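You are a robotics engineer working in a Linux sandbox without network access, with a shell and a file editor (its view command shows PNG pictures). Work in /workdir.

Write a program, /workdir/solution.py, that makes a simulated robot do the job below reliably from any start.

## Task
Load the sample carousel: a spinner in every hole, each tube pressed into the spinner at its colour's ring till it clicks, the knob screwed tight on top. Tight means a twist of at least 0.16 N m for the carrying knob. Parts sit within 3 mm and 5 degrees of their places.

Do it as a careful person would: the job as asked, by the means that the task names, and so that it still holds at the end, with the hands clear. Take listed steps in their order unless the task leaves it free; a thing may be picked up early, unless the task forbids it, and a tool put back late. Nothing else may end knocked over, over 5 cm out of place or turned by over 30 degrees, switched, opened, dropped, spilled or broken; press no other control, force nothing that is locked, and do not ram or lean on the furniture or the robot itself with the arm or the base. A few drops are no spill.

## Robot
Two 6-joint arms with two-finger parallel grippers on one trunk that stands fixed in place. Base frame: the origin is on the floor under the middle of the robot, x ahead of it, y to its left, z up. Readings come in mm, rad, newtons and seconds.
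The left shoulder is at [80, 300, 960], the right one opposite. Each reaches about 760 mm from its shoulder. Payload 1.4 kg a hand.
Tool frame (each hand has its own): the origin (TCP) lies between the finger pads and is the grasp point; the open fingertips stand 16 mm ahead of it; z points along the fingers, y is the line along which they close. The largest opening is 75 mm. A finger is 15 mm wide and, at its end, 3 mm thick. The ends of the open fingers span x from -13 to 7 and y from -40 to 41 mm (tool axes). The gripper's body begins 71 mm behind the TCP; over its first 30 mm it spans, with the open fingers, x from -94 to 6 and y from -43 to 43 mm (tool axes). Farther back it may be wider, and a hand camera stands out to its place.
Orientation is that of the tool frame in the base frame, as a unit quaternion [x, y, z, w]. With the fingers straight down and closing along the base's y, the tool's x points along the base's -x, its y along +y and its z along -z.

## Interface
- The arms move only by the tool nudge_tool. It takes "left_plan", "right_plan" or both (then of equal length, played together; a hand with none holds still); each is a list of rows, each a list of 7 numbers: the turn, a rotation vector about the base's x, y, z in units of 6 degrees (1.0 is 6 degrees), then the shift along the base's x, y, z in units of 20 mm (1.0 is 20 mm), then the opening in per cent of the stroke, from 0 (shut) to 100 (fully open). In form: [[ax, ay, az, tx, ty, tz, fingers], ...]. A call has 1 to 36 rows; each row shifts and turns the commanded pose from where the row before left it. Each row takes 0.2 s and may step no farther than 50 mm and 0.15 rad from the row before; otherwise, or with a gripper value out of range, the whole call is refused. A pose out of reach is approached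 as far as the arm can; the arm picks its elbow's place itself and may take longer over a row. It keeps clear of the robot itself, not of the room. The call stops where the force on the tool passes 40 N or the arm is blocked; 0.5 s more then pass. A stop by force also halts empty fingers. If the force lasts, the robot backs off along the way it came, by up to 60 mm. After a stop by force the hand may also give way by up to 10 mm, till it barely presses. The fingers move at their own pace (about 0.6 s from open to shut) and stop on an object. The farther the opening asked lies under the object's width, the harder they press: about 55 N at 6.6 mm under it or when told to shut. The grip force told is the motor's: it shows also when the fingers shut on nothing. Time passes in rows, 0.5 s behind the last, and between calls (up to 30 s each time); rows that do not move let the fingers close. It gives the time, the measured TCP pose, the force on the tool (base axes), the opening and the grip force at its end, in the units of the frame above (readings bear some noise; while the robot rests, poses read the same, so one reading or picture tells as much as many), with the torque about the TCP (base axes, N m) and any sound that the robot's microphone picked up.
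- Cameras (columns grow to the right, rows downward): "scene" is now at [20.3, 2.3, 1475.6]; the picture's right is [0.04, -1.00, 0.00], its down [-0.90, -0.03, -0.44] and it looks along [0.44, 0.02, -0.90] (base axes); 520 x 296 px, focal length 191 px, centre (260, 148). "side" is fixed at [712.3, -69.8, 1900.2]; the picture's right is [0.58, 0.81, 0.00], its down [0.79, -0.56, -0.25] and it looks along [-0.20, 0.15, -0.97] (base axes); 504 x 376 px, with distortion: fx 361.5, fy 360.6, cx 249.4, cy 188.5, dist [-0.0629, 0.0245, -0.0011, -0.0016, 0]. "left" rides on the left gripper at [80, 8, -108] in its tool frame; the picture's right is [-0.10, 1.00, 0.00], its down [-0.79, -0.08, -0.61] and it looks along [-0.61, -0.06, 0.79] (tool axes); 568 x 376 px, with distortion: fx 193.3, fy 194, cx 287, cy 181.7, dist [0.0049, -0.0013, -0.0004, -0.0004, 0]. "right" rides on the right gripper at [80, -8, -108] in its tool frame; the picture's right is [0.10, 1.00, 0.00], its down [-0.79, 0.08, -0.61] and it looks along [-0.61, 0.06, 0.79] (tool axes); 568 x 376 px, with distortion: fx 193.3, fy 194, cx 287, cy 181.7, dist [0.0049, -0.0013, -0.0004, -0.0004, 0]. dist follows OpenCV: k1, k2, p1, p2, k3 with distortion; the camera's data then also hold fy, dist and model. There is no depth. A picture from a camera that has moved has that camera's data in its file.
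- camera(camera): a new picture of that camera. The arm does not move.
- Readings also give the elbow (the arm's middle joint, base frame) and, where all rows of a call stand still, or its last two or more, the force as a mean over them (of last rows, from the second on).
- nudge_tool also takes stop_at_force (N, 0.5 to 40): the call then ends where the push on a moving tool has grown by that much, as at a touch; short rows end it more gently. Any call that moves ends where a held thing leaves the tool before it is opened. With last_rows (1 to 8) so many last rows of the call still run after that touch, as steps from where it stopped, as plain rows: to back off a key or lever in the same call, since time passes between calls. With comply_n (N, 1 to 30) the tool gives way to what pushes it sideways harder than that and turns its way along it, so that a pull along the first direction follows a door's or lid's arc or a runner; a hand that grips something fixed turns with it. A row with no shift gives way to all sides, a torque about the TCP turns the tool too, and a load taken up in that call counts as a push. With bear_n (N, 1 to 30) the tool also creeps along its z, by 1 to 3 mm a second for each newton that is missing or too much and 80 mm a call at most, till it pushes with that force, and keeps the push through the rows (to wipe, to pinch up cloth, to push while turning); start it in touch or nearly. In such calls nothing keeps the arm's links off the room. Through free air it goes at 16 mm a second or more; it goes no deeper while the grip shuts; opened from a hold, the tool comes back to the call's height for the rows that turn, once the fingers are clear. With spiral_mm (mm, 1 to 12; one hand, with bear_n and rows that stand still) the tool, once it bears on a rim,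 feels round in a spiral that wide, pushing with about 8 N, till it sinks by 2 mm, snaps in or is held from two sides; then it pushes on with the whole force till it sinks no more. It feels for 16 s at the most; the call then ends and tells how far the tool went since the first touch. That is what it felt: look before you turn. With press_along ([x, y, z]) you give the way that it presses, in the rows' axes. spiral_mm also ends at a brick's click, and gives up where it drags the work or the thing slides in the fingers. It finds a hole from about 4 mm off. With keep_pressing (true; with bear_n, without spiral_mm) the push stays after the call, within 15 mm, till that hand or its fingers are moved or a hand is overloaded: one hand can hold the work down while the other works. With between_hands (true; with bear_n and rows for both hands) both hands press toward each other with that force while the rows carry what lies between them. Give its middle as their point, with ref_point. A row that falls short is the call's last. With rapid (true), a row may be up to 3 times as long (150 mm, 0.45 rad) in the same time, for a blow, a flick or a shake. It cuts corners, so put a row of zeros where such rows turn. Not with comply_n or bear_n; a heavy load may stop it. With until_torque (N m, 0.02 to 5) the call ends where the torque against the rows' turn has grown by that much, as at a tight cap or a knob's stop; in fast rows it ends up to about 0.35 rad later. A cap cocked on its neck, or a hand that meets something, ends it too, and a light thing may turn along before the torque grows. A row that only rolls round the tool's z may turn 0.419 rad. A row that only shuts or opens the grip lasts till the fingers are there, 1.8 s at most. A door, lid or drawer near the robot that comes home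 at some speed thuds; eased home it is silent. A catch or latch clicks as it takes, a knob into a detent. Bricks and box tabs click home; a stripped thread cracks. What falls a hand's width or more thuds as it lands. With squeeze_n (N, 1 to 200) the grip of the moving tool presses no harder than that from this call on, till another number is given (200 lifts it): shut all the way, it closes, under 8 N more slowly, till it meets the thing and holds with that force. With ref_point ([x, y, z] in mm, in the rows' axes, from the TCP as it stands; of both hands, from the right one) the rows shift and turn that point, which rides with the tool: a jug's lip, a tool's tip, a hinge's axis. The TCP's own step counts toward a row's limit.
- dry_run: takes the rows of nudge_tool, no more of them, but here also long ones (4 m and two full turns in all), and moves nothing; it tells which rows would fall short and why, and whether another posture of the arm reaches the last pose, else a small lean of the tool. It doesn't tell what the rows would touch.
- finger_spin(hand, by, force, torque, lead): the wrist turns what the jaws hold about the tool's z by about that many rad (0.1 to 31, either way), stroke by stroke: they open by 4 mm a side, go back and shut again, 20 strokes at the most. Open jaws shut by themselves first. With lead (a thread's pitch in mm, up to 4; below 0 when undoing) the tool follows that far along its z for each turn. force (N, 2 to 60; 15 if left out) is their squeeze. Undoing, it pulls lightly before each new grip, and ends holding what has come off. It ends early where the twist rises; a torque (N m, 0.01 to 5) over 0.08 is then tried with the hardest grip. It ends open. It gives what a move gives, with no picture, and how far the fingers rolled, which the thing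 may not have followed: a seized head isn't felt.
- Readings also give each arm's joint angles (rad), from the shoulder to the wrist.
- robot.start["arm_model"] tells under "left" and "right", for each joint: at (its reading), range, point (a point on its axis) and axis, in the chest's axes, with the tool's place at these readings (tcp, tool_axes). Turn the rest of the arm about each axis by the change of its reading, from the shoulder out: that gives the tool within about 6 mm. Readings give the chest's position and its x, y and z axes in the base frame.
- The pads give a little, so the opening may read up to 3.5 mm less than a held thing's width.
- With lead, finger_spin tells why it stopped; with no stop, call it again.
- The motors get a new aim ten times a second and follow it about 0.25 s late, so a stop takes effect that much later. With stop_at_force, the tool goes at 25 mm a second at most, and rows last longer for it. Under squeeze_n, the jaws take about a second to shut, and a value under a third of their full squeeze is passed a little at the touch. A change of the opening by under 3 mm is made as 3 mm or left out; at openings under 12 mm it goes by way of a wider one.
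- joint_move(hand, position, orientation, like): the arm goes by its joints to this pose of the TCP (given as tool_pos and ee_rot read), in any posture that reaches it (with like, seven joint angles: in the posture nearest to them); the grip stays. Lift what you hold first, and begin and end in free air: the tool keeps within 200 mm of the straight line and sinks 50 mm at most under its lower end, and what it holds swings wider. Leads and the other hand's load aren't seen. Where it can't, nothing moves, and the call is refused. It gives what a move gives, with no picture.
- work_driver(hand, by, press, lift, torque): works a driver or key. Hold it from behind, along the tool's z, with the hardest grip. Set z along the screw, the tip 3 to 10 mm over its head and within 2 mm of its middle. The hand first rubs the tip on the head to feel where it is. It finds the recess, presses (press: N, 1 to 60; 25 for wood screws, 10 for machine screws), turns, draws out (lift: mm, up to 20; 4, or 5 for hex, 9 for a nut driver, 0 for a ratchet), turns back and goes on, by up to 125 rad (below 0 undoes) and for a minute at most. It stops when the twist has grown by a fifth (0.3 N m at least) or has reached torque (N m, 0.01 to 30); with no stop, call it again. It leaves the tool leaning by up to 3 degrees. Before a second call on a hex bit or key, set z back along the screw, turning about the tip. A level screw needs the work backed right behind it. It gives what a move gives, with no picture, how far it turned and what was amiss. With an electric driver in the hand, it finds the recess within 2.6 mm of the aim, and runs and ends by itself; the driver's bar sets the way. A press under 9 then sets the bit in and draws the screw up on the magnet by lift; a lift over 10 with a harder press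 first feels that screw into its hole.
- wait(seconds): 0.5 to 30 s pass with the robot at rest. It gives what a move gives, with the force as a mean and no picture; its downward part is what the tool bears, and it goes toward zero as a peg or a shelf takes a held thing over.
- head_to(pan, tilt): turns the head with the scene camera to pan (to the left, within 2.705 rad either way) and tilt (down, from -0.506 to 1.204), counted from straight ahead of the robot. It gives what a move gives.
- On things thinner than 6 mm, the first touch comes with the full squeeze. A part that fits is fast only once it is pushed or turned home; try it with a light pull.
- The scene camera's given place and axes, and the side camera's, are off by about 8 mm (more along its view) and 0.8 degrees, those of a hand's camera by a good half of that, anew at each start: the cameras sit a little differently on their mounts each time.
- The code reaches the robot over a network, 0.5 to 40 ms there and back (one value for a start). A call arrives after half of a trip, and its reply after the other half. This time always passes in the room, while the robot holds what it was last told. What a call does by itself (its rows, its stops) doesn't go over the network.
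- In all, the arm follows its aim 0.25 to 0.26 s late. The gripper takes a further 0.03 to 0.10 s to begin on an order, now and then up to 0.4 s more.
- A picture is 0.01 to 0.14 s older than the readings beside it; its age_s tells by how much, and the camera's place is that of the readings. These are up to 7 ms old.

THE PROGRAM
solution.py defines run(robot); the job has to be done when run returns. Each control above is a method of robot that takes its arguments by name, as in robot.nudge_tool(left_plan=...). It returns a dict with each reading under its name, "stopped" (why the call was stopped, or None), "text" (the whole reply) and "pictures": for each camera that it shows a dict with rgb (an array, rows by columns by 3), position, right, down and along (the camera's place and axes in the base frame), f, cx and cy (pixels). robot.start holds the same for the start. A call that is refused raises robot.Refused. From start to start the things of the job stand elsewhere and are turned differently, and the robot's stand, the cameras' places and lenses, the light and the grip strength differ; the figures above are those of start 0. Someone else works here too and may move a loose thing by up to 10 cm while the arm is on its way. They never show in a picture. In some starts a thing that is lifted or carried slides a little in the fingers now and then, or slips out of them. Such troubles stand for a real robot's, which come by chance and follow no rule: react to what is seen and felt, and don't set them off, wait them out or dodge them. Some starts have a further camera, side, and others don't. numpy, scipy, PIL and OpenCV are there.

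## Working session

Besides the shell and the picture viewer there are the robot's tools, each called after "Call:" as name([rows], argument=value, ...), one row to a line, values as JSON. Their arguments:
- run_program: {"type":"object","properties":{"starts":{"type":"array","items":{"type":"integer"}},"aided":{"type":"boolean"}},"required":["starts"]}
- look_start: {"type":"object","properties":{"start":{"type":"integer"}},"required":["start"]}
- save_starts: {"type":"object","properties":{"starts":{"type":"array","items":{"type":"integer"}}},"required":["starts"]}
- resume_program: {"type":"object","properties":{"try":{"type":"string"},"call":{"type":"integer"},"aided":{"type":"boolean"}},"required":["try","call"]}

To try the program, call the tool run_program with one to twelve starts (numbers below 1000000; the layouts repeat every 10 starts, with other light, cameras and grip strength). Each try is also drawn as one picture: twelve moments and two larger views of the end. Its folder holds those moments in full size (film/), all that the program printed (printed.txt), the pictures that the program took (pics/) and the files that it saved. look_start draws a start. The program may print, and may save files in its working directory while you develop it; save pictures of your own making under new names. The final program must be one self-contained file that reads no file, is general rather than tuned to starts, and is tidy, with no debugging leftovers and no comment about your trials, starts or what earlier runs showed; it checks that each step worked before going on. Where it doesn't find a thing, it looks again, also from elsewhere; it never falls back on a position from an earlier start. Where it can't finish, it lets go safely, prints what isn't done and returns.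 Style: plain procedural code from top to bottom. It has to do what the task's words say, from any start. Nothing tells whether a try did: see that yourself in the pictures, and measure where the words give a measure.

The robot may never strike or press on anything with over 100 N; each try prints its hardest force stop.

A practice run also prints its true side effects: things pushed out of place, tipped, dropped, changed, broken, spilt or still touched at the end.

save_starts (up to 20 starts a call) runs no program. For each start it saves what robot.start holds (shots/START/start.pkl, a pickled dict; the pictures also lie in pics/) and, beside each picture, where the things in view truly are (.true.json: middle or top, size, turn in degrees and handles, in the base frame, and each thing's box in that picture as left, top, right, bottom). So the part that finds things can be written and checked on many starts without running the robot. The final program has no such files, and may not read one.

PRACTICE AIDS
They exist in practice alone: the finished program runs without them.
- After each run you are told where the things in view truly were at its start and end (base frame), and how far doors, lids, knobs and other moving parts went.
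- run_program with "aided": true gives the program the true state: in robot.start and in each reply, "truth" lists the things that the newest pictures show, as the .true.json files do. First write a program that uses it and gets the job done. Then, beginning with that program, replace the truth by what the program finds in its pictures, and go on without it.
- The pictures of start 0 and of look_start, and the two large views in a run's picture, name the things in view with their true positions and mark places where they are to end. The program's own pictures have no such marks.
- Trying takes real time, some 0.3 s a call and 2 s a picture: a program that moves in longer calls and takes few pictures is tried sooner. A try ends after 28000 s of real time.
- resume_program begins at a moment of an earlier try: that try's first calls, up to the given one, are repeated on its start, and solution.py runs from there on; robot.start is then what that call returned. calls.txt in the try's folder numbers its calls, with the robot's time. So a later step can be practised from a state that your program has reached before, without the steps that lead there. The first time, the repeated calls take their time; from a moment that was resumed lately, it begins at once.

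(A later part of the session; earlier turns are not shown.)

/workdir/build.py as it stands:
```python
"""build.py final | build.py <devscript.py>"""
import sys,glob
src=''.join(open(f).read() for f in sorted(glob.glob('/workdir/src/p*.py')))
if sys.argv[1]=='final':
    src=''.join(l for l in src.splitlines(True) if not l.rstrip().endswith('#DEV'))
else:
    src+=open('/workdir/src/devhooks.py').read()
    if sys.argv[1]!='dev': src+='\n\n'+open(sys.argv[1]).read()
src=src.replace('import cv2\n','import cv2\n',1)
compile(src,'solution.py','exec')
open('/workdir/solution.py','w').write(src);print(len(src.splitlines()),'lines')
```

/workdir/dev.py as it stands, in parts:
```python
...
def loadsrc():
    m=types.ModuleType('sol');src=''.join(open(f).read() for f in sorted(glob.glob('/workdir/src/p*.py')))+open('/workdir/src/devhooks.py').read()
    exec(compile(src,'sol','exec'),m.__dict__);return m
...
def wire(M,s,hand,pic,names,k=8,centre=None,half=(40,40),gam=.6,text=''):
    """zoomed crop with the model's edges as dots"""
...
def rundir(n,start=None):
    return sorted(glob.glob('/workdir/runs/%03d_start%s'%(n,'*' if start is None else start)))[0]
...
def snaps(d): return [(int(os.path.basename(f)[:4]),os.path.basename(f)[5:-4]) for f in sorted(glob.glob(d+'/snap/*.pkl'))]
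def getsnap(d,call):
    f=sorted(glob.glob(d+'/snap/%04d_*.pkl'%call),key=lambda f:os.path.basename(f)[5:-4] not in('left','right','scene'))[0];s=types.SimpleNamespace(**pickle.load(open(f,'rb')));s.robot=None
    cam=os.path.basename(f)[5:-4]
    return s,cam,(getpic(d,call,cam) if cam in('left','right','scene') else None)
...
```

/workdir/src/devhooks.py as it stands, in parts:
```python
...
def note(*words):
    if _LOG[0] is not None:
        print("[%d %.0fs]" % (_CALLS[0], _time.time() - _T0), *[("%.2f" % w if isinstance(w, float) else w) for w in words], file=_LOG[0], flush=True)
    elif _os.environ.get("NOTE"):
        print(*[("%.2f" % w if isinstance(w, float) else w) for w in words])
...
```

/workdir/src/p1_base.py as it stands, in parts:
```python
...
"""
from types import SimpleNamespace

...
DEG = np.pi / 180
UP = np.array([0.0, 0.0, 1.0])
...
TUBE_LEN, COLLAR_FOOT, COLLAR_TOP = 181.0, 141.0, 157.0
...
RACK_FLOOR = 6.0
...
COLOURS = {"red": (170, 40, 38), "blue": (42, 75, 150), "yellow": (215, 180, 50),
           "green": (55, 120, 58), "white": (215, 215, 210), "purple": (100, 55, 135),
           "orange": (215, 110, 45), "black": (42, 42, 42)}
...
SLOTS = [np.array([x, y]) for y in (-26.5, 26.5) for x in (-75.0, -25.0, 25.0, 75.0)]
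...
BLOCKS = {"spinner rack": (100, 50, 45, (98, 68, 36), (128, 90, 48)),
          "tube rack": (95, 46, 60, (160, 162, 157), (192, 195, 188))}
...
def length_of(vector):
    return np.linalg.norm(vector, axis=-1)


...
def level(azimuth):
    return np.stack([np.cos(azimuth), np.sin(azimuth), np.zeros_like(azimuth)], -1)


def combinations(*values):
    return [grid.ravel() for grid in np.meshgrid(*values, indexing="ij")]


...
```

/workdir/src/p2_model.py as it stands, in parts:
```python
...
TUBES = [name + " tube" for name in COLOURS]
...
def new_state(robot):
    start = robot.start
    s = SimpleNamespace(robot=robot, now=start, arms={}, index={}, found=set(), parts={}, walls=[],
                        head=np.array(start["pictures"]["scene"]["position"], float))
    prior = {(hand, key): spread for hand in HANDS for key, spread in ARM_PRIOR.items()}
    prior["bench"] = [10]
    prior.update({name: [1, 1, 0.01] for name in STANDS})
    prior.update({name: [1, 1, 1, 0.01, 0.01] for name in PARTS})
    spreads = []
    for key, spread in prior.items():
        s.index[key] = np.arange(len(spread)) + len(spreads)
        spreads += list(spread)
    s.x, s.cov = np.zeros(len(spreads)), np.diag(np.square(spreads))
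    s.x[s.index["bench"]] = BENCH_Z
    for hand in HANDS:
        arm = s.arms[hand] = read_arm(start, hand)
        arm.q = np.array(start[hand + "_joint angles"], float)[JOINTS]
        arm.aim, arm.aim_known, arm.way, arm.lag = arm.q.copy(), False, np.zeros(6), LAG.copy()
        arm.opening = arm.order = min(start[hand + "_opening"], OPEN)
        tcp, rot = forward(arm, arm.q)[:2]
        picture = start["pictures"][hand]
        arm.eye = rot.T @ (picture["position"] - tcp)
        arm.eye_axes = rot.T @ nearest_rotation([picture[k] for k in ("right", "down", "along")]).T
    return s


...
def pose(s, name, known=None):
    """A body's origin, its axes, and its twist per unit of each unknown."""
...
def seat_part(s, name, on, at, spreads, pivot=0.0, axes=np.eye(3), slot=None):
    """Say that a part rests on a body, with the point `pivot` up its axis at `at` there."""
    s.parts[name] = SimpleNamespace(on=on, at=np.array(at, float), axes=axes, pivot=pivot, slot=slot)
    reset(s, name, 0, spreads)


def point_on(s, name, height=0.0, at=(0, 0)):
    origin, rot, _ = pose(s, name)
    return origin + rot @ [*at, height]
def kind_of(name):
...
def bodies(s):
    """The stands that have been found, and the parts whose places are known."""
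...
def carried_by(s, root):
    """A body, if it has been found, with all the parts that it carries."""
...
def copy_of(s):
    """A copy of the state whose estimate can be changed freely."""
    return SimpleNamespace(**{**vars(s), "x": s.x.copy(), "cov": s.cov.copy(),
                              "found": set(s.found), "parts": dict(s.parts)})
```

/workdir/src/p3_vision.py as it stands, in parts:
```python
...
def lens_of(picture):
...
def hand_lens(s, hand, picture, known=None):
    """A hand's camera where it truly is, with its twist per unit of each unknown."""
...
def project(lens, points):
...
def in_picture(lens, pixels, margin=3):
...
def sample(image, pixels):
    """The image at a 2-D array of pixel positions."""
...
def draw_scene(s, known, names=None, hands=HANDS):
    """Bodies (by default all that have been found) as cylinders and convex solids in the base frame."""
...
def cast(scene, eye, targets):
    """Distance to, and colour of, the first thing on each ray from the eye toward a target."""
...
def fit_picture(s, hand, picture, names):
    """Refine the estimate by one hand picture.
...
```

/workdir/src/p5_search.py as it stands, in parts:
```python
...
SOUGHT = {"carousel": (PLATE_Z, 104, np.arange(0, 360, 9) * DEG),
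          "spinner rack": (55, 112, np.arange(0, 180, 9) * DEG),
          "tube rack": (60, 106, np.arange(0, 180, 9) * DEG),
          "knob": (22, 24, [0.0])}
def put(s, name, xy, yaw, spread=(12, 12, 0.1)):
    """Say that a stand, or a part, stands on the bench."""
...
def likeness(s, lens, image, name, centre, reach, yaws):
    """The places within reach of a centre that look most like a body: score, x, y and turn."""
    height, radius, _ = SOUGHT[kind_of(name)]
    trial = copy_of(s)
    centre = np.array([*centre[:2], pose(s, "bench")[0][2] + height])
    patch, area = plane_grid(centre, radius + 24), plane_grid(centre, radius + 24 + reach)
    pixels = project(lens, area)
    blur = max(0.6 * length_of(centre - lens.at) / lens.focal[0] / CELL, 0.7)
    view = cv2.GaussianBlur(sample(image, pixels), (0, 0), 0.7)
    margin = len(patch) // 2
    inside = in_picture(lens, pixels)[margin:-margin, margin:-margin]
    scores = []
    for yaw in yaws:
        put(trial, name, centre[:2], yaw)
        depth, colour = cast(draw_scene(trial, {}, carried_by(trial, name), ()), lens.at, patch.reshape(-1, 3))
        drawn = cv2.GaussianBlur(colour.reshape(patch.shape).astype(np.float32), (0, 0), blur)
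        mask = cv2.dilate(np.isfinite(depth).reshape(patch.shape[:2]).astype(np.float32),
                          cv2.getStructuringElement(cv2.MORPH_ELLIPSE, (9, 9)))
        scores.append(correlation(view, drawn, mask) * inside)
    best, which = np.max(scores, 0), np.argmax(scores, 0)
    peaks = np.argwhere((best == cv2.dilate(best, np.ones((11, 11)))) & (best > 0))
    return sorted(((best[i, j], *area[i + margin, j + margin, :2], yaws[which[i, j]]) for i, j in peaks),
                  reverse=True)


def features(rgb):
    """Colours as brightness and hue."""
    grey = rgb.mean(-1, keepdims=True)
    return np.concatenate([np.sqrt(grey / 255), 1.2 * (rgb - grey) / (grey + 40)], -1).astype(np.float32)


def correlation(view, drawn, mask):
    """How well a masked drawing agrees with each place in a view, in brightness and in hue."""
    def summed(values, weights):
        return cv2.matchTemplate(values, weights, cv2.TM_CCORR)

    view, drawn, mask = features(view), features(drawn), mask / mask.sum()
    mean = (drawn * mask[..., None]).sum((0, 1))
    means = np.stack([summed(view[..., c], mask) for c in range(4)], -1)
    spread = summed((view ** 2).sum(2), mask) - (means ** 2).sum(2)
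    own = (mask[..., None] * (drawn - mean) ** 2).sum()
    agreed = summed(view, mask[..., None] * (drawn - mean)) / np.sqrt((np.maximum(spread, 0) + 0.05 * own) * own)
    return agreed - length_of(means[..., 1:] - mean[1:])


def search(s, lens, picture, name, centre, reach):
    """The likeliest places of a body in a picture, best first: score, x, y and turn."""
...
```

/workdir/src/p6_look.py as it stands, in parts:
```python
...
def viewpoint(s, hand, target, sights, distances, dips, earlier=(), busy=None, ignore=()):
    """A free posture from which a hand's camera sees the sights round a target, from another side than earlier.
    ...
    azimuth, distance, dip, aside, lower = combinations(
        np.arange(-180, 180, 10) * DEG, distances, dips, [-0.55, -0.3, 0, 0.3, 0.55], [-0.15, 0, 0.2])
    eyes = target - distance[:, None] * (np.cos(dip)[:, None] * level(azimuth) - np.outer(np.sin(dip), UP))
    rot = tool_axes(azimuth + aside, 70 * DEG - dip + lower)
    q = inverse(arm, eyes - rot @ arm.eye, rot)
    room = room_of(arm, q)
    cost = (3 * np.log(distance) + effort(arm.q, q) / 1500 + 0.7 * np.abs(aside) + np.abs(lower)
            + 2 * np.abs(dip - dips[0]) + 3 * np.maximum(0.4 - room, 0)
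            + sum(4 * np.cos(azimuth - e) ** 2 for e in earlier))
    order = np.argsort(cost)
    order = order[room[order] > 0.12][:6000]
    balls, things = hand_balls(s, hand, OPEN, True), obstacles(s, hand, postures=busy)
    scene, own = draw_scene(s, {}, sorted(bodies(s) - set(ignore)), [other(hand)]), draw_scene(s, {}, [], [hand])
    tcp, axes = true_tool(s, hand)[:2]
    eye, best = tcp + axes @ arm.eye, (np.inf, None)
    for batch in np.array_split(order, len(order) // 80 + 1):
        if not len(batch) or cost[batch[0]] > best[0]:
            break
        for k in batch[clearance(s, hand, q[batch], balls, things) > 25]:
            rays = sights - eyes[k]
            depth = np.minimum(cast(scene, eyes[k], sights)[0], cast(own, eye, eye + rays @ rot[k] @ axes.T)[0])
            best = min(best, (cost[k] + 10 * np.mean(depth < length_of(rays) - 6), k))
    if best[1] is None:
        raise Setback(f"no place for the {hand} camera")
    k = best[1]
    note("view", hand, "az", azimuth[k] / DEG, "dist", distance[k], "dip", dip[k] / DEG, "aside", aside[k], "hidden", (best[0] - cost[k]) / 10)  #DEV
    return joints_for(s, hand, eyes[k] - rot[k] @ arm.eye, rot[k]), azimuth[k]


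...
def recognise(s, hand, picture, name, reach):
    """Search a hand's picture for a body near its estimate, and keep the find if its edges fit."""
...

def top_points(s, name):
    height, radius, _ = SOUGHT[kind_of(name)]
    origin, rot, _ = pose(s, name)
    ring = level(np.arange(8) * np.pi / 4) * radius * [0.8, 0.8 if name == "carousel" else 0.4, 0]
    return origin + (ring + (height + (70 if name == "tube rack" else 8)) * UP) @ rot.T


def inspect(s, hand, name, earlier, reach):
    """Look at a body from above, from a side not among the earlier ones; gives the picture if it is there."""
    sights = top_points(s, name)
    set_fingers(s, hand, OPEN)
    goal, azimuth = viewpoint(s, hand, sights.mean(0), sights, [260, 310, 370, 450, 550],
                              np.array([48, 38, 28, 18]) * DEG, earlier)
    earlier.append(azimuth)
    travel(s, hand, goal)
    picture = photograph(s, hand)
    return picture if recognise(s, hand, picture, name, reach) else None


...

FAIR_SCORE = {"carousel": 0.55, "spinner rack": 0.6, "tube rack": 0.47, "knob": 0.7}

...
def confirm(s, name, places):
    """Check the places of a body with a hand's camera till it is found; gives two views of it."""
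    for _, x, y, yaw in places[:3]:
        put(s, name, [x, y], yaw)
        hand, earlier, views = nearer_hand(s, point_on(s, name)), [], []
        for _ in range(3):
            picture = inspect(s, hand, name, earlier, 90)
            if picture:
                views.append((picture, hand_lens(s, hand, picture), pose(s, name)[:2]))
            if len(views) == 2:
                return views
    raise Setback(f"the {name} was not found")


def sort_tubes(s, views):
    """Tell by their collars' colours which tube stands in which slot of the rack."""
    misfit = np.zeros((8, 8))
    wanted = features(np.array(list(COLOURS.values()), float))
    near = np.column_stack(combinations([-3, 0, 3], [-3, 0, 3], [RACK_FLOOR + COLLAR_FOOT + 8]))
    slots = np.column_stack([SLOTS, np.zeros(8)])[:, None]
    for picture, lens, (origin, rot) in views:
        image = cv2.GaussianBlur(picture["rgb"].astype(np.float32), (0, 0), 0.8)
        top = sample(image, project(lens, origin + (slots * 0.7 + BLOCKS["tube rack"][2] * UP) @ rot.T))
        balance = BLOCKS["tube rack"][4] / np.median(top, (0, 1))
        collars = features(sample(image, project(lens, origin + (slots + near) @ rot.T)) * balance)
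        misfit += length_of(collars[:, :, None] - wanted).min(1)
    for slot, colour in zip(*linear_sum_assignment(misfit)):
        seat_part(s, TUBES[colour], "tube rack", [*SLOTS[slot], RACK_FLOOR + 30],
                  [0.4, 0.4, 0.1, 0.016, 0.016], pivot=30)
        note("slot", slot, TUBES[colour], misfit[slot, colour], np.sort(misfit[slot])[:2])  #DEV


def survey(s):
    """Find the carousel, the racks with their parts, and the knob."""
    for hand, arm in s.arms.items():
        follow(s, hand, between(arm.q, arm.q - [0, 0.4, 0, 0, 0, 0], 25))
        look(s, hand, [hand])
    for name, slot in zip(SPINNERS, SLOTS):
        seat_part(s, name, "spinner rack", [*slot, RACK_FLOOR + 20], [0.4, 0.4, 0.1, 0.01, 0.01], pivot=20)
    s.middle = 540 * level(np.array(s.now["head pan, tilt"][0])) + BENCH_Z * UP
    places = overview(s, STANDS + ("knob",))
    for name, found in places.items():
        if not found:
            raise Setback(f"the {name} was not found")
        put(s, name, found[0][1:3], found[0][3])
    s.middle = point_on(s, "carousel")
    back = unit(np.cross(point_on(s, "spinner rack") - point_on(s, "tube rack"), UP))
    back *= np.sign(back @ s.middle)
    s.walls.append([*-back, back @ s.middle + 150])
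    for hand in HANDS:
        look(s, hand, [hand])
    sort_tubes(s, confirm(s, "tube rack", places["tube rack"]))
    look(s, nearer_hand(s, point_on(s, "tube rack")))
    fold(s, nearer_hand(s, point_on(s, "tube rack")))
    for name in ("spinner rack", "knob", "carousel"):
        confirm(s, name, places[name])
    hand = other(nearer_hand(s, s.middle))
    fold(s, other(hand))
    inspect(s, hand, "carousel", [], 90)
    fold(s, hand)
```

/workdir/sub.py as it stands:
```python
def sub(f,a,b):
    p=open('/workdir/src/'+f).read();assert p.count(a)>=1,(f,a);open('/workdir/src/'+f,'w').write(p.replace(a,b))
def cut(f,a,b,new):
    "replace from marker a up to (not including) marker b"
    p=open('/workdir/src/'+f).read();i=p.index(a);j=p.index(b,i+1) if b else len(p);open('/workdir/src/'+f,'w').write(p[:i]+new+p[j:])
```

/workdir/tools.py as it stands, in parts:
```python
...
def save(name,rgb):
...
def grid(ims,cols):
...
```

Call:
run_program(starts=[0,6])

```text
start 0: the program ran to its end; ended at 59 s after 30 calls; force stops 0; side effects: none; picture: runs/013_start0/film.png
truly, at the start (base frame, mm): sample carousel middle [583.0, 21.0, 839.0], turned -91.0 degrees; carousel spinner middle [498.0, 190.0, 783.0], turned 16.0 degrees; carousel spinner middle [484.0, 238.0, 783.0], turned 41.0 degrees; carousel spinner middle [470.0, 286.0, 783.0], turned 66.0 degrees; carousel spinner middle [457.0, 334.0, 783.0], turned 91.0 degrees; carousel spinner middle [549.0, 204.0, 783.0], turned 116.0 degrees; carousel spinner middle [536.0, 252.0, 783.0], turned 141.0 degrees; carousel spinner middle [522.0, 300.0, 783.0], turned 166.0 degrees; carousel spinner middle [509.0, 349.0, 783.0], turned -169.0 degrees; red-capped tube middle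 [479.0, -233.0, 836.0], turned 17.0 degrees; blue-capped tube middle [414.0, -200.0, 836.0], turned 17.0 degrees; yellow-capped tube middle [451.0, -137.0, 836.0], turned 17.0 degrees; green-capped tube middle [441.0, -296.0, 836.0], turned 17.0 degrees; white-capped tube middle [400.0, -153.0, 836.0], turned 17.0 degrees; purple-capped tube middle [464.0, -185.0, 836.0], turned 17.0 degrees; orange-capped tube middle [427.0, -248.0, 836.0], turned 17.0 degrees
truly, at the end (base frame, mm): sample carousel middle [583.0, 21.0, 839.0], turned -91.0 degrees; carousel spinner middle [498.0, 190.0, 783.0], turned 16.0 degrees; carousel spinner middle [484.0, 238.0, 783.0], turned 41.0 degrees; carousel spinner middle [470.0, 286.0, 783.0], turned 66.0 degrees; carousel spinner middle [457.0, 334.0, 783.0], turned 91.0 degrees; carousel spinner middle [549.0, 204.0, 783.0], turned 116.0 degrees; carousel spinner middle [536.0, 252.0, 783.0], turned 141.0 degrees; carousel spinner middle [522.0, 300.0, 783.0], turned 166.0 degrees; carousel spinner middle [509.0, 349.0, 783.0], turned -169.0 degrees; red-capped tube middle [479.0, -233.0, 836.0], turned 17.0 degrees; blue-capped tube middle [414.0, -200.0, 836.0], turned 17.0 degrees; yellow-capped tube middle [451.0, -137.0, 836.0], turned 17.0 degrees; green-capped tube middle [441.0, -296.0, 836.0], turned 17.0 degrees; white-capped tube middle [400.0, -153.0, 836.0], turned 17.0 degrees; purple-capped tube middle [464.0, -185.0, 836.0], turned 17.0 degrees; orange-capped tube middle [427.0, -248.0, 836.0], turned 17.0 degrees
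SETBACK the tube rack was not found

start 6: the program ran to its end; ended at 60 s after 30 calls; force stops 0; side effects: none; picture: runs/013_start6/film.png
truly, at the start (base frame, mm): sample carousel middle [628.0, 22.0, 839.0], turned -87.0 degrees; carousel spinner middle [481.0, 241.0, 783.0], turned 19.0 degrees; carousel spinner middle [464.0, 288.0, 783.0], turned 44.0 degrees; carousel spinner middle [448.0, 335.0, 783.0], turned 69.0 degrees; carousel spinner middle [431.0, 382.0, 783.0], turned 94.0 degrees; carousel spinner middle [532.0, 258.0, 783.0], turned 119.0 degrees; carousel spinner middle [515.0, 306.0, 783.0], turned 144.0 degrees; carousel spinner middle [499.0, 353.0, 783.0], turned 169.0 degrees; carousel spinner middle [482.0, 400.0, 783.0], turned -166.0 degrees; red-capped tube middle [546.0, -256.0, 836.0], turned -6.0 degrees; blue-capped tube middle [499.0, -202.0, 836.0], turned -6.0 degrees; yellow-capped tube middle [557.0, -158.0, 836.0], turned -6.0 degrees; green-capped tube middle [487.0, -301.0, 836.0], turned -6.0 degrees; white-capped tube middle [504.0, -152.0, 836.0], turned -6.0 degrees; purple-capped tube middle [550.0, -207.0, 836.0], turned -6.0 degrees; orange-capped tube middle [492.0, -251.0, 836.0], turned -6.0 degrees
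truly, at the end (base frame, mm): sample carousel middle [628.0, 22.0, 839.0], turned -87.0 degrees; carousel spinner middle [481.0, 241.0, 783.0], turned 19.0 degrees; carousel spinner middle [464.0, 288.0, 783.0], turned 44.0 degrees; carousel spinner middle [448.0, 335.0, 783.0], turned 69.0 degrees; carousel spinner middle [431.0, 382.0, 783.0], turned 94.0 degrees; carousel spinner middle [532.0, 258.0, 783.0], turned 119.0 degrees; carousel spinner middle [515.0, 306.0, 783.0], turned 144.0 degrees; carousel spinner middle [499.0, 353.0, 783.0], turned 169.0 degrees; carousel spinner middle [482.0, 400.0, 783.0], turned -166.0 degrees; red-capped tube middle [546.0, -256.0, 836.0], turned -6.0 degrees; blue-capped tube middle [499.0, -202.0, 836.0], turned -6.0 degrees; yellow-capped tube middle [557.0, -158.0, 836.0], turned -6.0 degrees; green-capped tube middle [487.0, -301.0, 836.0], turned -6.0 degrees; white-capped tube middle [504.0, -152.0, 836.0], turned -6.0 degrees; purple-capped tube middle [550.0, -207.0, 836.0], turned -6.0 degrees; orange-capped tube middle [492.0, -251.0, 836.0], turned -6.0 degrees
SETBACK the tube rack was not found
```

```bash
cd /workdir; for d in runs/013*; do echo $d; sed -n '/PLAN/,$p' $d/log.txt | cut -c1-200; done
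```

```text
runs/013_start0
runs/013_start6
```

```bash
cd /workdir; cut -c1-200 runs/013_start0/log.txt | tail -42
```

```text
[17 38s] follow right n 13 move [-27.62 -19.86  23.85  -1.59 -42.84 -99.64] miss [ 0.12  0.15  0.16 -0.53  0.21 -0.11] mm [ 1.74  0.19 -1.46]
[18 40s] recognise right tube rack [   0.35  451.63 -228.02    1.62] share 0.17 of 94
[18 40s] recognise right tube rack [   0.23  467.63 -184.02    3.04] share 0.15 of 102
[18 40s] recognise right tube rack [   0.23  443.63 -296.02    0.58] share 0.12 of 48
[18 40s] view right az 50.00 dist 260 dip 48.00 aside 0.00 hidden 0.00
[19 42s] follow right n 1 move [ 2.52 -1.02  0.97 -0.45  0.5   2.75] miss [ 0.12 -0.01 -0.17  0.11  0.19  0.11] mm [0.11 0.26 0.82]
[20 43s] recognise right tube rack [   0.34  447.63 -232.02    1.47] share 0.20 of 76
[20 43s] recognise right tube rack [   0.26  439.63 -300.02    0.52] share 0.13 of 47
[20 43s] recognise right tube rack [   0.25  471.63 -188.02    2.98] share 0.09 of 103
[20 43s] view right az -30.00 dist 260 dip 48.00 aside 0.00 hidden 0.00
[21 47s] follow right n 9 move [16.37  4.62 -5.84  3.24 32.21 92.09] miss [-0.21  0.03  0.11 -0.09 -0.07  0.04] mm [ 0.39 -1.12 -0.67]
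[22 49s] recognise right tube rack [   0.35  399.63 -168.02    2.93] share 0.09 of 47
[22 49s] recognise right tube rack [   0.31  431.63 -216.02    1.36] share 0.10 of 99
[22 49s] recognise right tube rack [   0.26  455.63 -248.02    1.73] share 0.10 of 105
[22 49s] view right az -30.00 dist 260 dip 48.00 aside 0.00 hidden 0.00
[23 51s] follow right n 1 move [ 0.21 -0.03 -0.11  0.09  0.07 -0.04] miss [-0.21  0.08 -0.18  0.14 -0.07 -0.07] mm [ 0.49 -1.14  0.26]
[24 52s] recognise right tube rack [   0.35  395.63 -168.02    2.93] share 0.11 of 45
[24 52s] recognise right tube rack [   0.31  431.63 -216.02    1.36] share 0.08 of 87
[24 52s] recognise right tube rack [   0.25  455.63 -248.02    1.73] share 0.13 of 104
[24 53s] view left az -20.00 dist 260 dip 38.00 aside 0.00 hidden 0.75
[25 58s] follow left n 23 move [ 31.88  73.14 -57.59  -9.47   6.14  10.04] miss [-0.08  0.37  0.01 -0.15 -0.12 -0.13] mm [ 0.83  0.04 -2.98]
[26 59s] recognise left tube rack [  0.23 583.63  31.98   1.47] share 0.16 of 73
[26 60s] view left az 10.00 dist 260 dip 38.00 aside 0.00 hidden 0.75
[27 63s] follow left n 6 move [  9.25   7.39 -15.56   8.66  26.2   31.95] miss [ 0.04 -0.68  0.95 -0.86 -0.01 -0.32] mm [-0.19 -0.1   1.79]
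[28 64s] recognise left tube rack [  0.22 627.63 -72.02   2.93] share 0.00 of 13
[28 64s] recognise left tube rack [  0.22 563.63  63.98   0.52] share 0.18 of 17
[28 65s] view left az -80.00 dist 260 dip 28.00 aside 0.00 hidden 1.00
[29 68s] follow left n 14 move [ -31.83    1.03    4.84    1.35  -81.67 -101.16] miss [-0.14  0.29  0.37  0.25  0.31 -0.14] mm [-0.96  2.18 -5.32]
[30 70s] recognise left tube rack [  0.3  671.63 -12.02   2.36] share 0.19 of 16
[30 70s] recognise left tube rack [  0.18 511.63 -32.02   1.47] share 0.09 of 32
[30 70s] recognise left tube rack [  0.16 595.63  43.98   0.16] share 0.05 of 22
[30 70s] Traceback (most recent call last):
  File "solution.py", line 1652, in run
    survey(s)
    ~~~~~~^^^
  File "solution.py", line 1274, in survey
    sort_tubes(s, confirm(s, "tube rack", places["tube rack"]))
                  ~~~~~~~^^^^^^^^^^^^^^^^^^^^^^^^^^^^^^^^^^^^^
  File "solution.py", line 1234, in confirm
    raise Setback(f"the {name} was not found")
<run_path>.Setback: the tube rack was not found
```

```bash
cd /workdir; cut -c1-200 runs/013_start0/log.txt | head -24; cat > t6.py <<'EOF'
from dev import *
M=loadsrc()
d=rundir(13,0);ims=[]
for c,t in snaps(d):
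    if t in('right',) and c>=14 and len(ims)<4:
        s,cam,pic=getsnap(d,c);ims.append(np.ascontiguousarray(pic['rgb'][::-1,::-1]))
save('g1.png',grid(ims,2))
EOF
python t6.py
```

```text
[1 3s] follow left n 9 move [  0.   -22.92   0.     0.     0.     0.  ] miss [ 0.11 -0.69 -0.69  0.29  0.23  0.  ] mm [ 0.61 -0.02  7.32]
[2 4s] look left left:0.96/161
[3 7s] follow right n 9 move [  0.   -22.92   0.     0.     0.     0.  ] miss [-0.06 -1.09 -0.4   0.    0.17  0.  ] mm [ 1.26 -0.75  6.75]
[4 9s] look right right:0.99/175
[6 12s] follow left n 12 move [ -0.11 -43.03  29.97   1.26  -0.01   0.97] miss [ 0.11 -0.97  0.    0.06  0.3   0.17] mm [-1.47  0.35  2.84]
[8 15s] follow right n 6 move [ -0.57 -23.89   4.47   7.68  -1.21   0.57] miss [-0.11 -1.2   0.4  -0.57 -0.39  0.11] mm [-0.25  0.83  2.35]
[10 18s] overview carousel [  0.76 611.63  19.98   2.72   0.22 439.63 439.98   1.41]
[10 19s] overview spinner rack [  0.83 527.63 271.98   1.83   0.54 531.63 255.98   1.83]
[10 20s] overview tube rack [   0.55  471.63 -228.02    1.83    0.45  467.63 -212.02    1.83]
[10 20s] overview knob [  0.83 435.63  91.98   0.     0.6  639.63  -8.02   0.  ]
[11 22s] look left left:0.99/161
[12 23s] look right right:1.00/175
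[12 23s] view right az 20.00 dist 260 dip 48.00 aside 0.00 hidden 0.00
[13 27s] follow right n 14 move [  9.17  49.5  -30.48  -2.51  -3.71 -10.33] miss [-0.12  0.12  0.52 -0.76  0.1  -0.21] mm [ 1.35 -0.98 -2.8 ]
[14 29s] recognise right tube rack [   0.43  451.63 -220.02    1.99] share 0.23 of 110
[14 29s] recognise right tube rack [   0.4   423.63 -228.02    1.68] share 0.13 of 90
[14 29s] recognise right tube rack [   0.18  563.63 -196.02    0.16] share 0.06 of 90
[14 29s] view right az -60.00 dist 260 dip 38.00 aside 0.55 hidden 0.00
[15 33s] follow right n 12 move [ 21.47  25.36 -31.64  10.11  30.96  64.94] miss [-0.16 -0.15  0.13  0.26 -0.14 -0.13] mm [-1.03 -1.66  0.16]
[16 34s] recognise right tube rack [   0.35  435.63 -204.02    1.99] share 0.17 of 48
[16 34s] recognise right tube rack [   0.15  523.63 -340.02    1.99] share 0.20 of 88
[16 34s] view right az 50.00 dist 260 dip 48.00 aside 0.00 hidden 0.00
[17 38s] follow right n 13 move [-27.62 -19.86  23.85  -1.59 -42.84 -99.64] miss [ 0.12  0.15  0.16 -0.53  0.21 -0.11] mm [ 1.74  0.19 -1.46]
[18 40s] recognise right tube rack [   0.35  451.63 -228.02    1.62] share 0.17 of 94
```

View /workdir/v/g1.png

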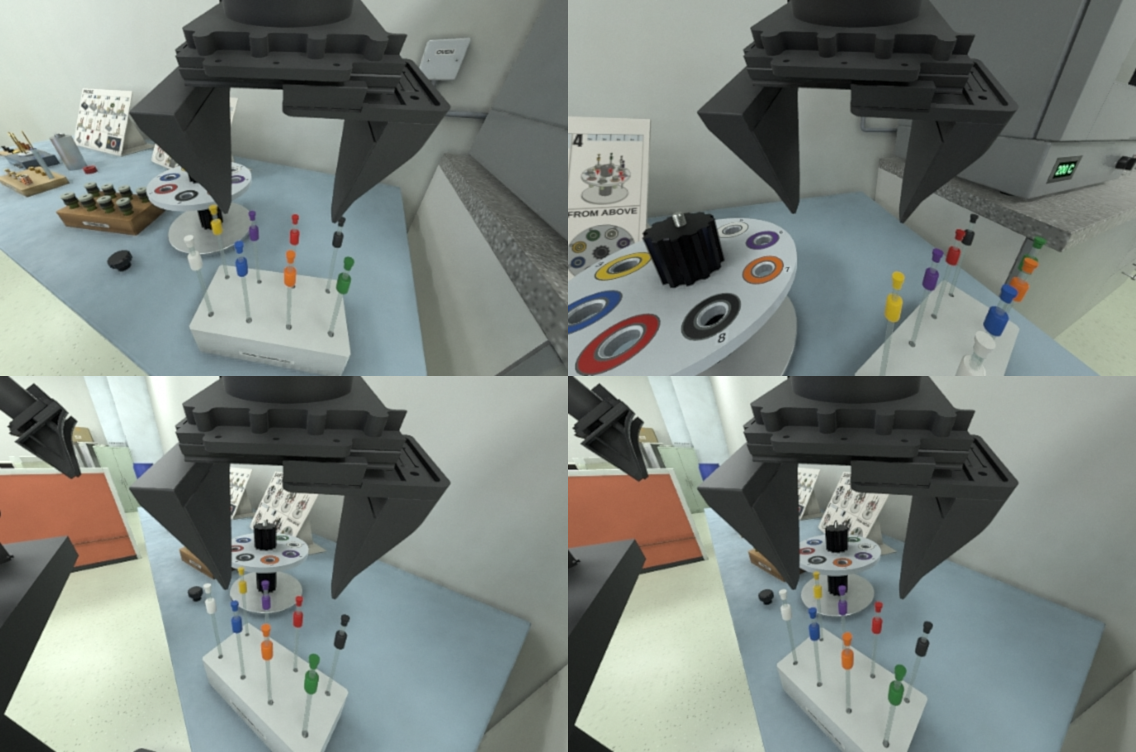

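```bash
cd /workdir; grep -h "recognise\|view " runs/009_start0/log.txt | cut -c1-150 | head -6; cat > t6.py <<'EOF'
from dev import *
M=loadsrc()
d=rundir(13,0);ims=[]
for c in (14,18):
    s,cam,pic=getsnap(d,c)
    M.put(s,'tube rack',[446,-217],107*M.DEG);M.put(s,'carousel',[583,21],(248.3-91)*M.DEG)
    print({k[1]:s.x[v].round(3).tolist() for k,v in s.index.items() if k[0]==cam})
    ims.append(wire(M,s,cam,pic,['tube rack','carousel',cam],k=2,centre=M.point_on(s,'tube rack',120),half=(160,150),gam=1))
save('g1.png',grid(ims,2))
EOF
python t6.py
```

```text
[8 17s] overview carousel [  0.76 611.63  19.98   2.72   0.22 439.63 443.98   1.41]
[8 18s] overview spinner rack [  0.83 527.63 271.98   1.83   0.55 531.63 255.98   1.83]
[8 19s] overview tube rack [   0.56  471.63 -228.02    1.83    0.46  467.63 -212.02    1.83]
[8 19s] overview knob [  0.83 435.63  91.98   0.     0.61 639.63  -8.02   0.  ]
[12 29s] recognise right tube rack [   0.46  451.63 -224.02    1.94] share 0.84 of 113
[14 34s] recognise right tube rack [   0.37  438.74 -213.05    1.88] share 0.53 of 99
{'base': [0.0, 0.0, 0.0], 'zero': [0.0, 0.0, 0.0, 0.0, 0.0, 0.0], 'sag': [0.0, 0.0, 0.0], 'play': [0.0, 0.0, 0.0, 0.0, 0.0, 0.0], 'wander': [0.0, 0.0, 0.0, 0.0, 0.0, 0.0], 'tip': [0.0, 0.0, 0.0], 'mount turn': [0.005, 0.003, 0.002], 'mount shift': [-0.08, 0.737, 3.911], 'zoom': [-0.0]}
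{'base': [0.0, 0.0, 0.0], 'zero': [0.0, 0.0, 0.0, 0.0, 0.0, 0.0], 'sag': [0.0, 0.0, 0.0], 'play': [0.0, 0.0, 0.0, 0.0, 0.0, 0.0], 'wander': [0.0, 0.0, 0.0, 0.0, 0.0, 0.0], 'tip': [0.0, 0.0, 0.0], 'mount turn': [0.005, 0.003, 0.002], 'mount shift': [-0.08, 0.737, 3.911], 'zoom': [-0.0]}
```

View /workdir/v/g1.png

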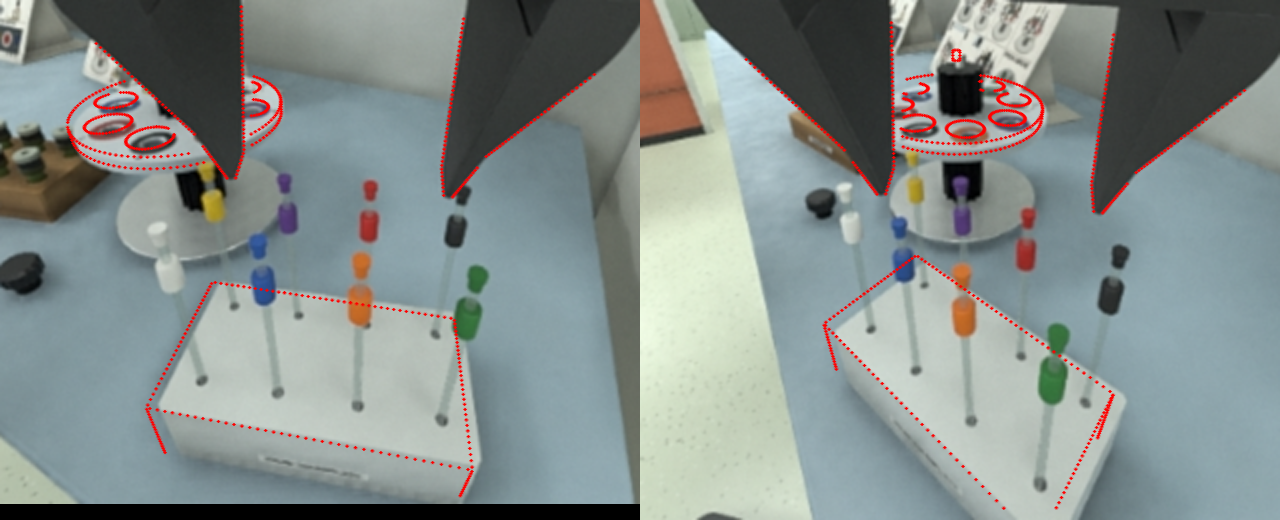

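```bash
cd /workdir; cat t3.py | head -40; ls runs | tr '\n' ' '
```

```text
from dev import *
M=loadsrc();d=rundir(9,0);ims=[]
for c,t in [x for x in snaps(d) if x[1] in M.HANDS][-6:]:
    s,cam,p=getsnap(d,c);ims.append(p['rgb'][::-1,::-1])
save('a.png',grid(ims,3))
002_start9 003_start0 004_start0 004_start12 005_start0 006_start0 007_start0 007_start9 008_start0 008_start9 009_start0 009_start12 010_start0 011_start0 012_start0 013_start0 013_start6 
```

```bash
cd /workdir; cat > ed.py <<'EOF'
from sub import *
sub('p5_search.py','''    view = cv2.GaussianBlur(sample(image, pixels), (0, 0), 0.7)
''','''    view = sample(image, pixels)
    view = cv2.GaussianBlur(cv2.medianBlur(view, 5) if name == "tube rack" else view, (0, 0), 0.7)
''')
sub('p5_search.py','''        depth, colour = cast(draw_scene(trial, {}, carried_by(trial, name), ()), lens.at, patch.reshape(-1, 3))
''','''        names = [name] if name == "tube rack" else carried_by(trial, name)
        depth, colour = cast(draw_scene(trial, {}, names, ()), lens.at, patch.reshape(-1, 3))
''')
sub('p5_search.py','''        scores.append(correlation(view, drawn, mask) * inside)''','''        scores.append(correlation(view, drawn, mask, 0.2 if name == "tube rack" else 2) * inside)''')
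sub('p5_search.py','''def features(rgb):
    """Colours as brightness and hue."""
    grey = rgb.mean(-1, keepdims=True)
    return np.concatenate([np.sqrt(grey / 255), 1.2 * (rgb - grey) / (grey + 40)], -1).astype(np.float32)
''','''def features(rgb, strongest=2):
    """Colours as brightness and hue, with a limit to the hue's strength."""
    grey = rgb.mean(-1, keepdims=True)
    hue = 1.2 * (rgb - grey) / (grey + 40)
    hue /= np.maximum(length_of(hue) / strongest, 1)[..., None]
    return np.concatenate([np.sqrt(grey / 255), hue], -1).astype(np.float32)
''')
sub('p5_search.py','def correlation(view, drawn, mask):','def correlation(view, drawn, mask, strongest):')
sub('p5_search.py','features(view), features(drawn), mask','features(view, strongest), features(drawn, strongest), mask')
sub('p2_model.py','''        arm.eye = rot.T''','''        arm.half_view = np.array(picture["rgb"].shape[1::-1]) / 2 / picture["f"]
        arm.eye = rot.T''')
sub('p6_look.py','''            + sum(4 * np.cos(azimuth - e) ** 2 for e in earlier))''','''            + 4 * (np.cos(np.subtract.outer(azimuth, earlier)) ** 2).max(1, initial=0))''')
sub('p6_look.py','''            best = min(best, (cost[k] + 10 * np.mean(depth < length_of(rays) - 6), k))''',
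'''            seen = rays @ rot[k] @ arm.eye_axes
            beyond = (np.abs(seen[:, :2]) > 0.85 * arm.half_view * seen[:, 2:]).any(1)
            best = min(best, (cost[k] + 10 * np.mean(beyond | (depth < length_of(rays) - 6)), k))''')
cut('p6_look.py','def top_points(','def inspect(','''def top_points(s, name):
    height, radius, _ = SOUGHT[kind_of(name)]
    origin, rot, _ = pose(s, name)
    points = level(np.arange(8) * np.pi / 4) * radius * [1, 1 if name == "carousel" else 0.5, 0] + (height + 8) * UP
    if name == "tube rack":
        points = np.vstack([points, 0.7 * points * [1, 1, 0] + (RACK_FLOOR + COLLAR_TOP) * UP])
    return origin + points @ rot.T


''')
sub('p6_look.py','''    goal, azimuth = viewpoint(s, hand, sights.mean(0), sights, [260, 310, 370, 450, 550],
                              np.array([48, 38, 28, 18]) * DEG, earlier)''','''    goal, azimuth = viewpoint(s, hand, sights.mean(0), sights, [270, 320, 380, 450, 550],
                              np.array([48, 38, 28, 18]) * DEG, earlier, ignore=carried_by(s, name))''')
cut('p6_look.py','def sort_tubes(','def survey(','''def sort_tubes(s, views):
    """Tell by their collars' colours which tube stands in which slot of the rack."""
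    misfit, weight = np.zeros((8, 8)), np.full(8, 1e-3)
    wanted = features(np.array(list(COLOURS.values()), float))
    near = np.column_stack(combinations([-2, 0, 2], [-2, 0, 2], [RACK_FLOOR + COLLAR_FOOT + 7]))
    slots = np.column_stack([SLOTS, np.zeros(8)])[:, None]
    for view, hand, picture in views:
        for name, slot in zip(TUBES, SLOTS):
            seat_part(view, name, "tube rack", [*slot, RACK_FLOOR], np.full(5, 0.01))
        lens, (origin, rot, _) = hand_lens(view, hand, picture), pose(view, "tube rack")
        image = cv2.GaussianBlur(picture["rgb"].astype(np.float32), (0, 0), 0.6)
        top = sample(image, project(lens, origin + (slots * 0.7 + BLOCKS["tube rack"][2] * UP) @ rot.T))
        points = origin + (slots + near) @ rot.T
        pixels, depth = project(lens, points), cast(draw_scene(view, {}), lens.at, points.reshape(-1, 3))[0]
        clear = (in_picture(lens, pixels) & (depth.reshape(8, -1) > length_of(points - lens.at) - 15)).mean(1) ** 3
        collars = features(sample(image, pixels) * BLOCKS["tube rack"][4] / np.median(top, (0, 1)))
        misfit += clear[:, None] * np.median(length_of(collars[:, :, None] - wanted), 1)
        weight += clear
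    for slot, colour in zip(*linear_sum_assignment(misfit)):
        seat_part(s, TUBES[colour], "tube rack", [*SLOTS[slot], RACK_FLOOR + 30],
                  [0.4, 0.4, 0.1, 0.016, 0.016], pivot=30)
        note("slot", slot, TUBES[colour], weight[slot], misfit[slot, colour] / weight[slot], np.sort(misfit[slot])[:2] / weight[slot])  #DEV
    return (weight < 0.3).sum() < 2


''')
sub('p6_look.py','''views.append((picture, hand_lens(s, hand, picture), pose(s, name)[:2]))''','''views.append((copy_of(s), hand, picture))''')
sub('p2_model.py','''"found": set(s.found), "parts": dict(s.parts)})''','''"found": set(s.found),
                              "parts": dict(s.parts), "arms": {hand: copy(arm) for hand, arm in s.arms.items()}})''')
sub('p2_model.py','''"cov": s.cov.copy(),
                              "found"''','''"cov": s.cov.copy(), "found"''')
sub('p1_base.py','from types import','from copy import copy\nfrom types import')
EOF
python ed.py; grep -n -A4 "def copy_of" src/p2_model.py; cat > t10.py <<'EOF'
from dev import *
import os
M=loadsrc();os.environ['NOTE']='1'
for n,st,cs in ((13,0,(14,16,18,22)),(13,6,(14,16,18,22)),(9,0,(12,14)),(8,9,(12,14))):
    d=rundir(n,st);views=[]
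    for c,t in snaps(d):
        if t=='scene':
            s,cam,pic=getsnap(d,c);print(n,st,'scene',np.array(M.search(s,M.lens_of(pic),pic,'tube rack',s.middle,500))[:3].round(2).tolist());break
    for c in cs:
        s,cam,pic=getsnap(d,c)
        if M.recognise(s,cam,pic,'tube rack',90): views.append((M.copy_of(s),cam,pic))
    if views: M.sort_tubes(s,views[:2])
EOF
python t10.py
```

```text
176:def copy_of(s):
177-    """A copy of the state whose estimate can be changed freely."""
178-    return SimpleNamespace(**{**vars(s), "x": s.x.copy(), "cov": s.cov.copy(), "found": set(s.found),
179-                              "parts": dict(s.parts), "arms": {hand: copy(arm) for hand, arm in s.arms.items()}})
13 0 scene [[0.66, 471.63, -228.02, 1.83], [0.4, 567.63, 27.98, 1.2], [0.35, 523.63, 263.98, 1.83]]
recognise right tube rack [   0.6   447.63 -220.02    1.94] share 0.81 of 109
recognise right tube rack [   0.42  435.63 -204.02    2.04] share 0.17 of 47
recognise right tube rack [   0.52  451.63 -228.02    1.83] share 0.77 of 101
recognise right tube rack [   0.49  451.63 -220.02    1.83] share 0.79 of 100
slot 0 black tube 2.00 0.05 [0.05 0.47]
slot 1 red tube 2.00 0.31 [0.31 0.37]
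slot 2 purple tube 2.00 0.17 [0.17 0.38]
slot 3 yellow tube 2.00 0.08 [0.08 0.41]
slot 4 green tube 2.00 0.16 [0.16 0.42]
slot 5 orange tube 2.00 0.17 [0.17 0.37]
slot 6 blue tube 2.00 0.12 [0.12 0.52]
slot 7 white tube 2.00 0.04 [0.04 0.47]
13 6 scene [[0.67, 538.48, -248.46, 1.47], [0.43, 486.48, 299.54, 1.88], [0.39, 602.48, 11.54, 1.31]]
recognise right tube rack [   0.52  538.48 -228.46    1.41] share 0.60 of 104
recognise right tube rack [   0.24  519.56 -232.88    1.2 ] share 0.35 of 43
recognise right tube rack [   0.23  495.56 -180.88    1.88] share 0.12 of 60
recognise right tube rack [   0.22  531.56 -192.88    1.1 ] share 0.17 of 53
recognise right tube rack [   0.59  527.56 -236.88    1.47] share 0.73 of 110
recognise left tube rack [  0.35 470.48 315.54   1.94] share 0.09 of 34
recognise left tube rack [  0.32 454.48 359.54   1.94] share 0.09 of 33
slot 0 black tube 1.00 0.04 [0.04 0.48]
slot 1 red tube 2.00 0.33 [0.33 0.38]
slot 2 purple tube 2.00 0.26 [0.26 0.4 ]
slot 3 yellow tube 1.47 0.08 [0.08 0.41]
slot 4 green tube 2.00 0.18 [0.18 0.39]
slot 5 orange tube 2.00 0.40 [0.4  0.51]
slot 6 blue tube 2.00 0.17 [0.17 0.51]
slot 7 white tube 2.00 0.06 [0.06 0.45]
9 0 scene [[0.66, 471.63, -228.02, 1.83], [0.4, 567.63, 27.98, 1.15], [0.35, 523.63, 263.98, 1.83]]
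recognise right tube rack [   0.64  451.63 -224.02    1.94] share 0.84 of 113
recognise right tube rack [   0.53  442.74 -229.05    1.88] share 0.78 of 94
slot 0 black tube 2.00 0.16 [0.16 0.37]
slot 1 red tube 2.00 0.52 [0.52 0.56]
slot 2 purple tube 2.00 0.24 [0.24 0.39]
slot 3 yellow tube 2.00 0.28 [0.28 0.53]
slot 4 green tube 2.00 0.23 [0.23 0.43]
slot 5 orange tube 2.00 0.41 [0.41 0.52]
slot 6 blue tube 2.00 0.44 [0.39 0.44]
slot 7 white tube 2.00 0.07 [0.07 0.45]
8 9 scene [[0.62, 471.61, 171.55, 2.04], [0.38, 523.61, 139.55, 0.52], [0.37, 479.61, 247.55, 0.58]]Traceback (most recent call last):
  File "/workdir/t10.py", line 11, in <module>
    if M.recognise(s,cam,pic,'tube rack',90): views.append((M.copy_of(s),cam,pic))
       ~~~~~~~~~~~^^^^^^^^^^^^^^^^^^^^^^^^^^
  File "sol", line 1163, in recognise
  File "sol", line 414, in hand_lens
KeyError: 'scene'
```

```bash
cd /workdir; cat > t11.py <<'EOF'
from dev import *
M=loadsrc()
acc={n:[] for n in M.TUBES}
for n,st in ((9,0),(8,9),(7,9)):
    d=rundir(n,st)
    for c,t in snaps(d):
        if t not in M.HANDS: continue
        s,cam,pic=getsnap(d,c)
        if 'red tube' not in s.parts or s.parts['green tube'].on!='tube rack': continue
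        lens=M.hand_lens(s,cam,pic)
        if not 150<np.linalg.norm(M.point_on(s,'tube rack',150)-lens.at)<380 or not M.in_picture(lens,M.project(lens,M.point_on(s,'tube rack',150))): continue
        r=M.fit_picture(s,cam,pic,sorted(M.bodies(s)));lens=M.hand_lens(s,cam,pic)
        for name in M.TUBES:
            if r.get(name,(0,0))[0]>.6 and r[name][1]>20:
                acc[name].append(M.sample(pic['rgb'].astype('f4'),M.project(lens,M.point_on(s,name,149))[None,None])[0,0])
        if len(acc['red tube'])>8: break
for name,v in acc.items(): print(name,M.COLOURS[name[:-5]],np.array(v).round().astype(int).tolist()[:7])
EOF
python t11.py
```

```text
red tube (170, 40, 38) [[141, 41, 37], [128, 39, 36], [88, 61, 65], [75, 51, 70], [75, 46, 69], [146, 59, 56], [127, 51, 48]]
blue tube (42, 75, 150) [[37, 69, 124], [42, 65, 112], [41, 65, 109], [42, 63, 103], [57, 88, 145], [62, 98, 166]]
yellow tube (215, 180, 50) [[158, 134, 35], [202, 181, 64]]
green tube (55, 120, 58) [[57, 110, 61], [37, 71, 39], [36, 68, 38], [38, 71, 40], [35, 65, 37], [53, 95, 57], [16, 40, 18]]
white tube (215, 215, 210) [[201, 208, 207]]
purple tube (100, 55, 135) [[80, 56, 113], [144, 120, 32], [101, 100, 94], [91, 90, 89], [85, 65, 115], [78, 60, 103], [54, 72, 127]]
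orange tube (215, 110, 45) [[175, 94, 34], [150, 81, 38], [139, 76, 36], [150, 80, 36], [140, 74, 34], [98, 57, 30], [174, 103, 54]]
black tube (42, 42, 42) [[40, 42, 41], [40, 41, 41], [57, 37, 37], [51, 32, 31], [56, 37, 36], [46, 32, 31], [56, 68, 59]]
```

```bash
cd /workdir; cat > ed.py <<'EOF'
from sub import *
cut('p6_look.py','def sort_tubes(','def survey(','''def collar_misfit(s, hand, picture, name, doubt):
    """How unlike each colour a tube's collar looks, within doubt of its estimate, and how much of it shows."""
    lens, centre = hand_lens(s, hand, picture), point_on(s, name, COLLAR_FOOT + 8)
    points = centre + np.column_stack(combinations(*[np.linspace(-doubt, doubt, 5)] * 2, [-2, 2]))
    pixels, depth = project(lens, points), cast(draw_scene(s, {}), lens.at, points)[0]
    clear = in_picture(lens, pixels) & (depth > length_of(points - lens.at) - 20)
    shades = features(np.multiply.outer([0.5, 0.62, 0.78, 1.0], np.array(list(COLOURS.values()), float)))
    seen = features(sample(picture["rgb"].astype(np.float32), pixels[None])[0])
    return np.percentile(length_of(seen[:, None, None] - shades).min(1), 15, axis=0), clear.mean()


def rack_tube(s, name, slot):
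    seat_part(s, name, "tube rack", [*SLOTS[slot], RACK_FLOOR + 30], [0.4, 0.4, 0.1, 0.016, 0.016], pivot=30, slot=slot)


def sort_tubes(s, views):
    """Tell by their collars' colours which tube stands in which slot of the rack."""
    misfit = np.zeros((8, 8))
    for view, hand, picture in views:
        for slot, name in enumerate(TUBES):
            rack_tube(view, name, slot)
        for slot, name in enumerate(TUBES):
            unlike, clear = collar_misfit(view, hand, picture, name, 6)
            misfit[slot] += clear ** 3 * unlike
    for slot, colour in zip(*linear_sum_assignment(misfit)):
        rack_tube(s, TUBES[colour], slot)
        note("slot", slot, TUBES[colour], misfit[slot, colour], np.sort(misfit[slot])[:3])  #DEV


''')
sub('p6_look.py','"tube rack": 0.47','"tube rack": 0.52')
EOF
python ed.py; sed -i 's/,(8,9,(12,14))//' t10.py; python t10.py | grep -v recog
```

```text
13 0 scene [[0.66, 471.63, -228.02, 1.83], [0.4, 567.63, 27.98, 1.2], [0.35, 523.63, 263.98, 1.83]]
slot 0 black tube 0.08 [0.08 0.27 0.74]
slot 1 red tube 0.16 [0.16 0.28 0.57]
slot 2 purple tube 0.21 [0.21 0.21 0.59]
slot 3 yellow tube 0.10 [0.1  0.31 0.77]
slot 4 green tube 0.12 [0.12 0.21 0.75]
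slot 5 orange tube 0.12 [0.11 0.12 0.63]
slot 6 blue tube 0.16 [0.16 0.24 0.79]
slot 7 white tube 0.08 [0.08 0.74 1.01]
13 6 scene [[0.67, 538.48, -248.46, 1.47], [0.43, 486.48, 299.54, 1.88], [0.39, 602.48, 11.54, 1.31]]
slot 0 black tube 0.05 [0.05 0.14 0.36]
slot 1 red tube 0.27 [0.27 0.28 0.55]
slot 2 purple tube 0.25 [0.25 0.32 0.68]
slot 3 yellow tube 0.09 [0.09 0.16 0.42]
slot 4 green tube 0.13 [0.13 0.29 0.6 ]
slot 5 orange tube 0.18 [0.17 0.18 0.64]
slot 6 blue tube 0.16 [0.16 0.25 0.75]
slot 7 white tube 0.09 [0.09 0.74 1.03]
9 0 scene [[0.66, 471.63, -228.02, 1.83], [0.4, 567.63, 27.98, 1.15], [0.35, 523.63, 263.98, 1.83]]
slot 0 black tube 0.08 [0.08 0.26 0.74]
slot 1 red tube 0.18 [0.18 0.23 0.56]
slot 2 purple tube 0.21 [0.21 0.29 0.62]
slot 3 yellow tube 0.10 [0.1  0.21 0.62]
slot 4 green tube 0.12 [0.12 0.21 0.69]
slot 5 orange tube 0.12 [0.08 0.12 0.62]
slot 6 blue tube 0.14 [0.14 0.18 0.69]
slot 7 white tube 0.06 [0.06 0.57 0.82]
```

```bash
cd /workdir; python build.py x6.py
```

```text
1702 lines
```

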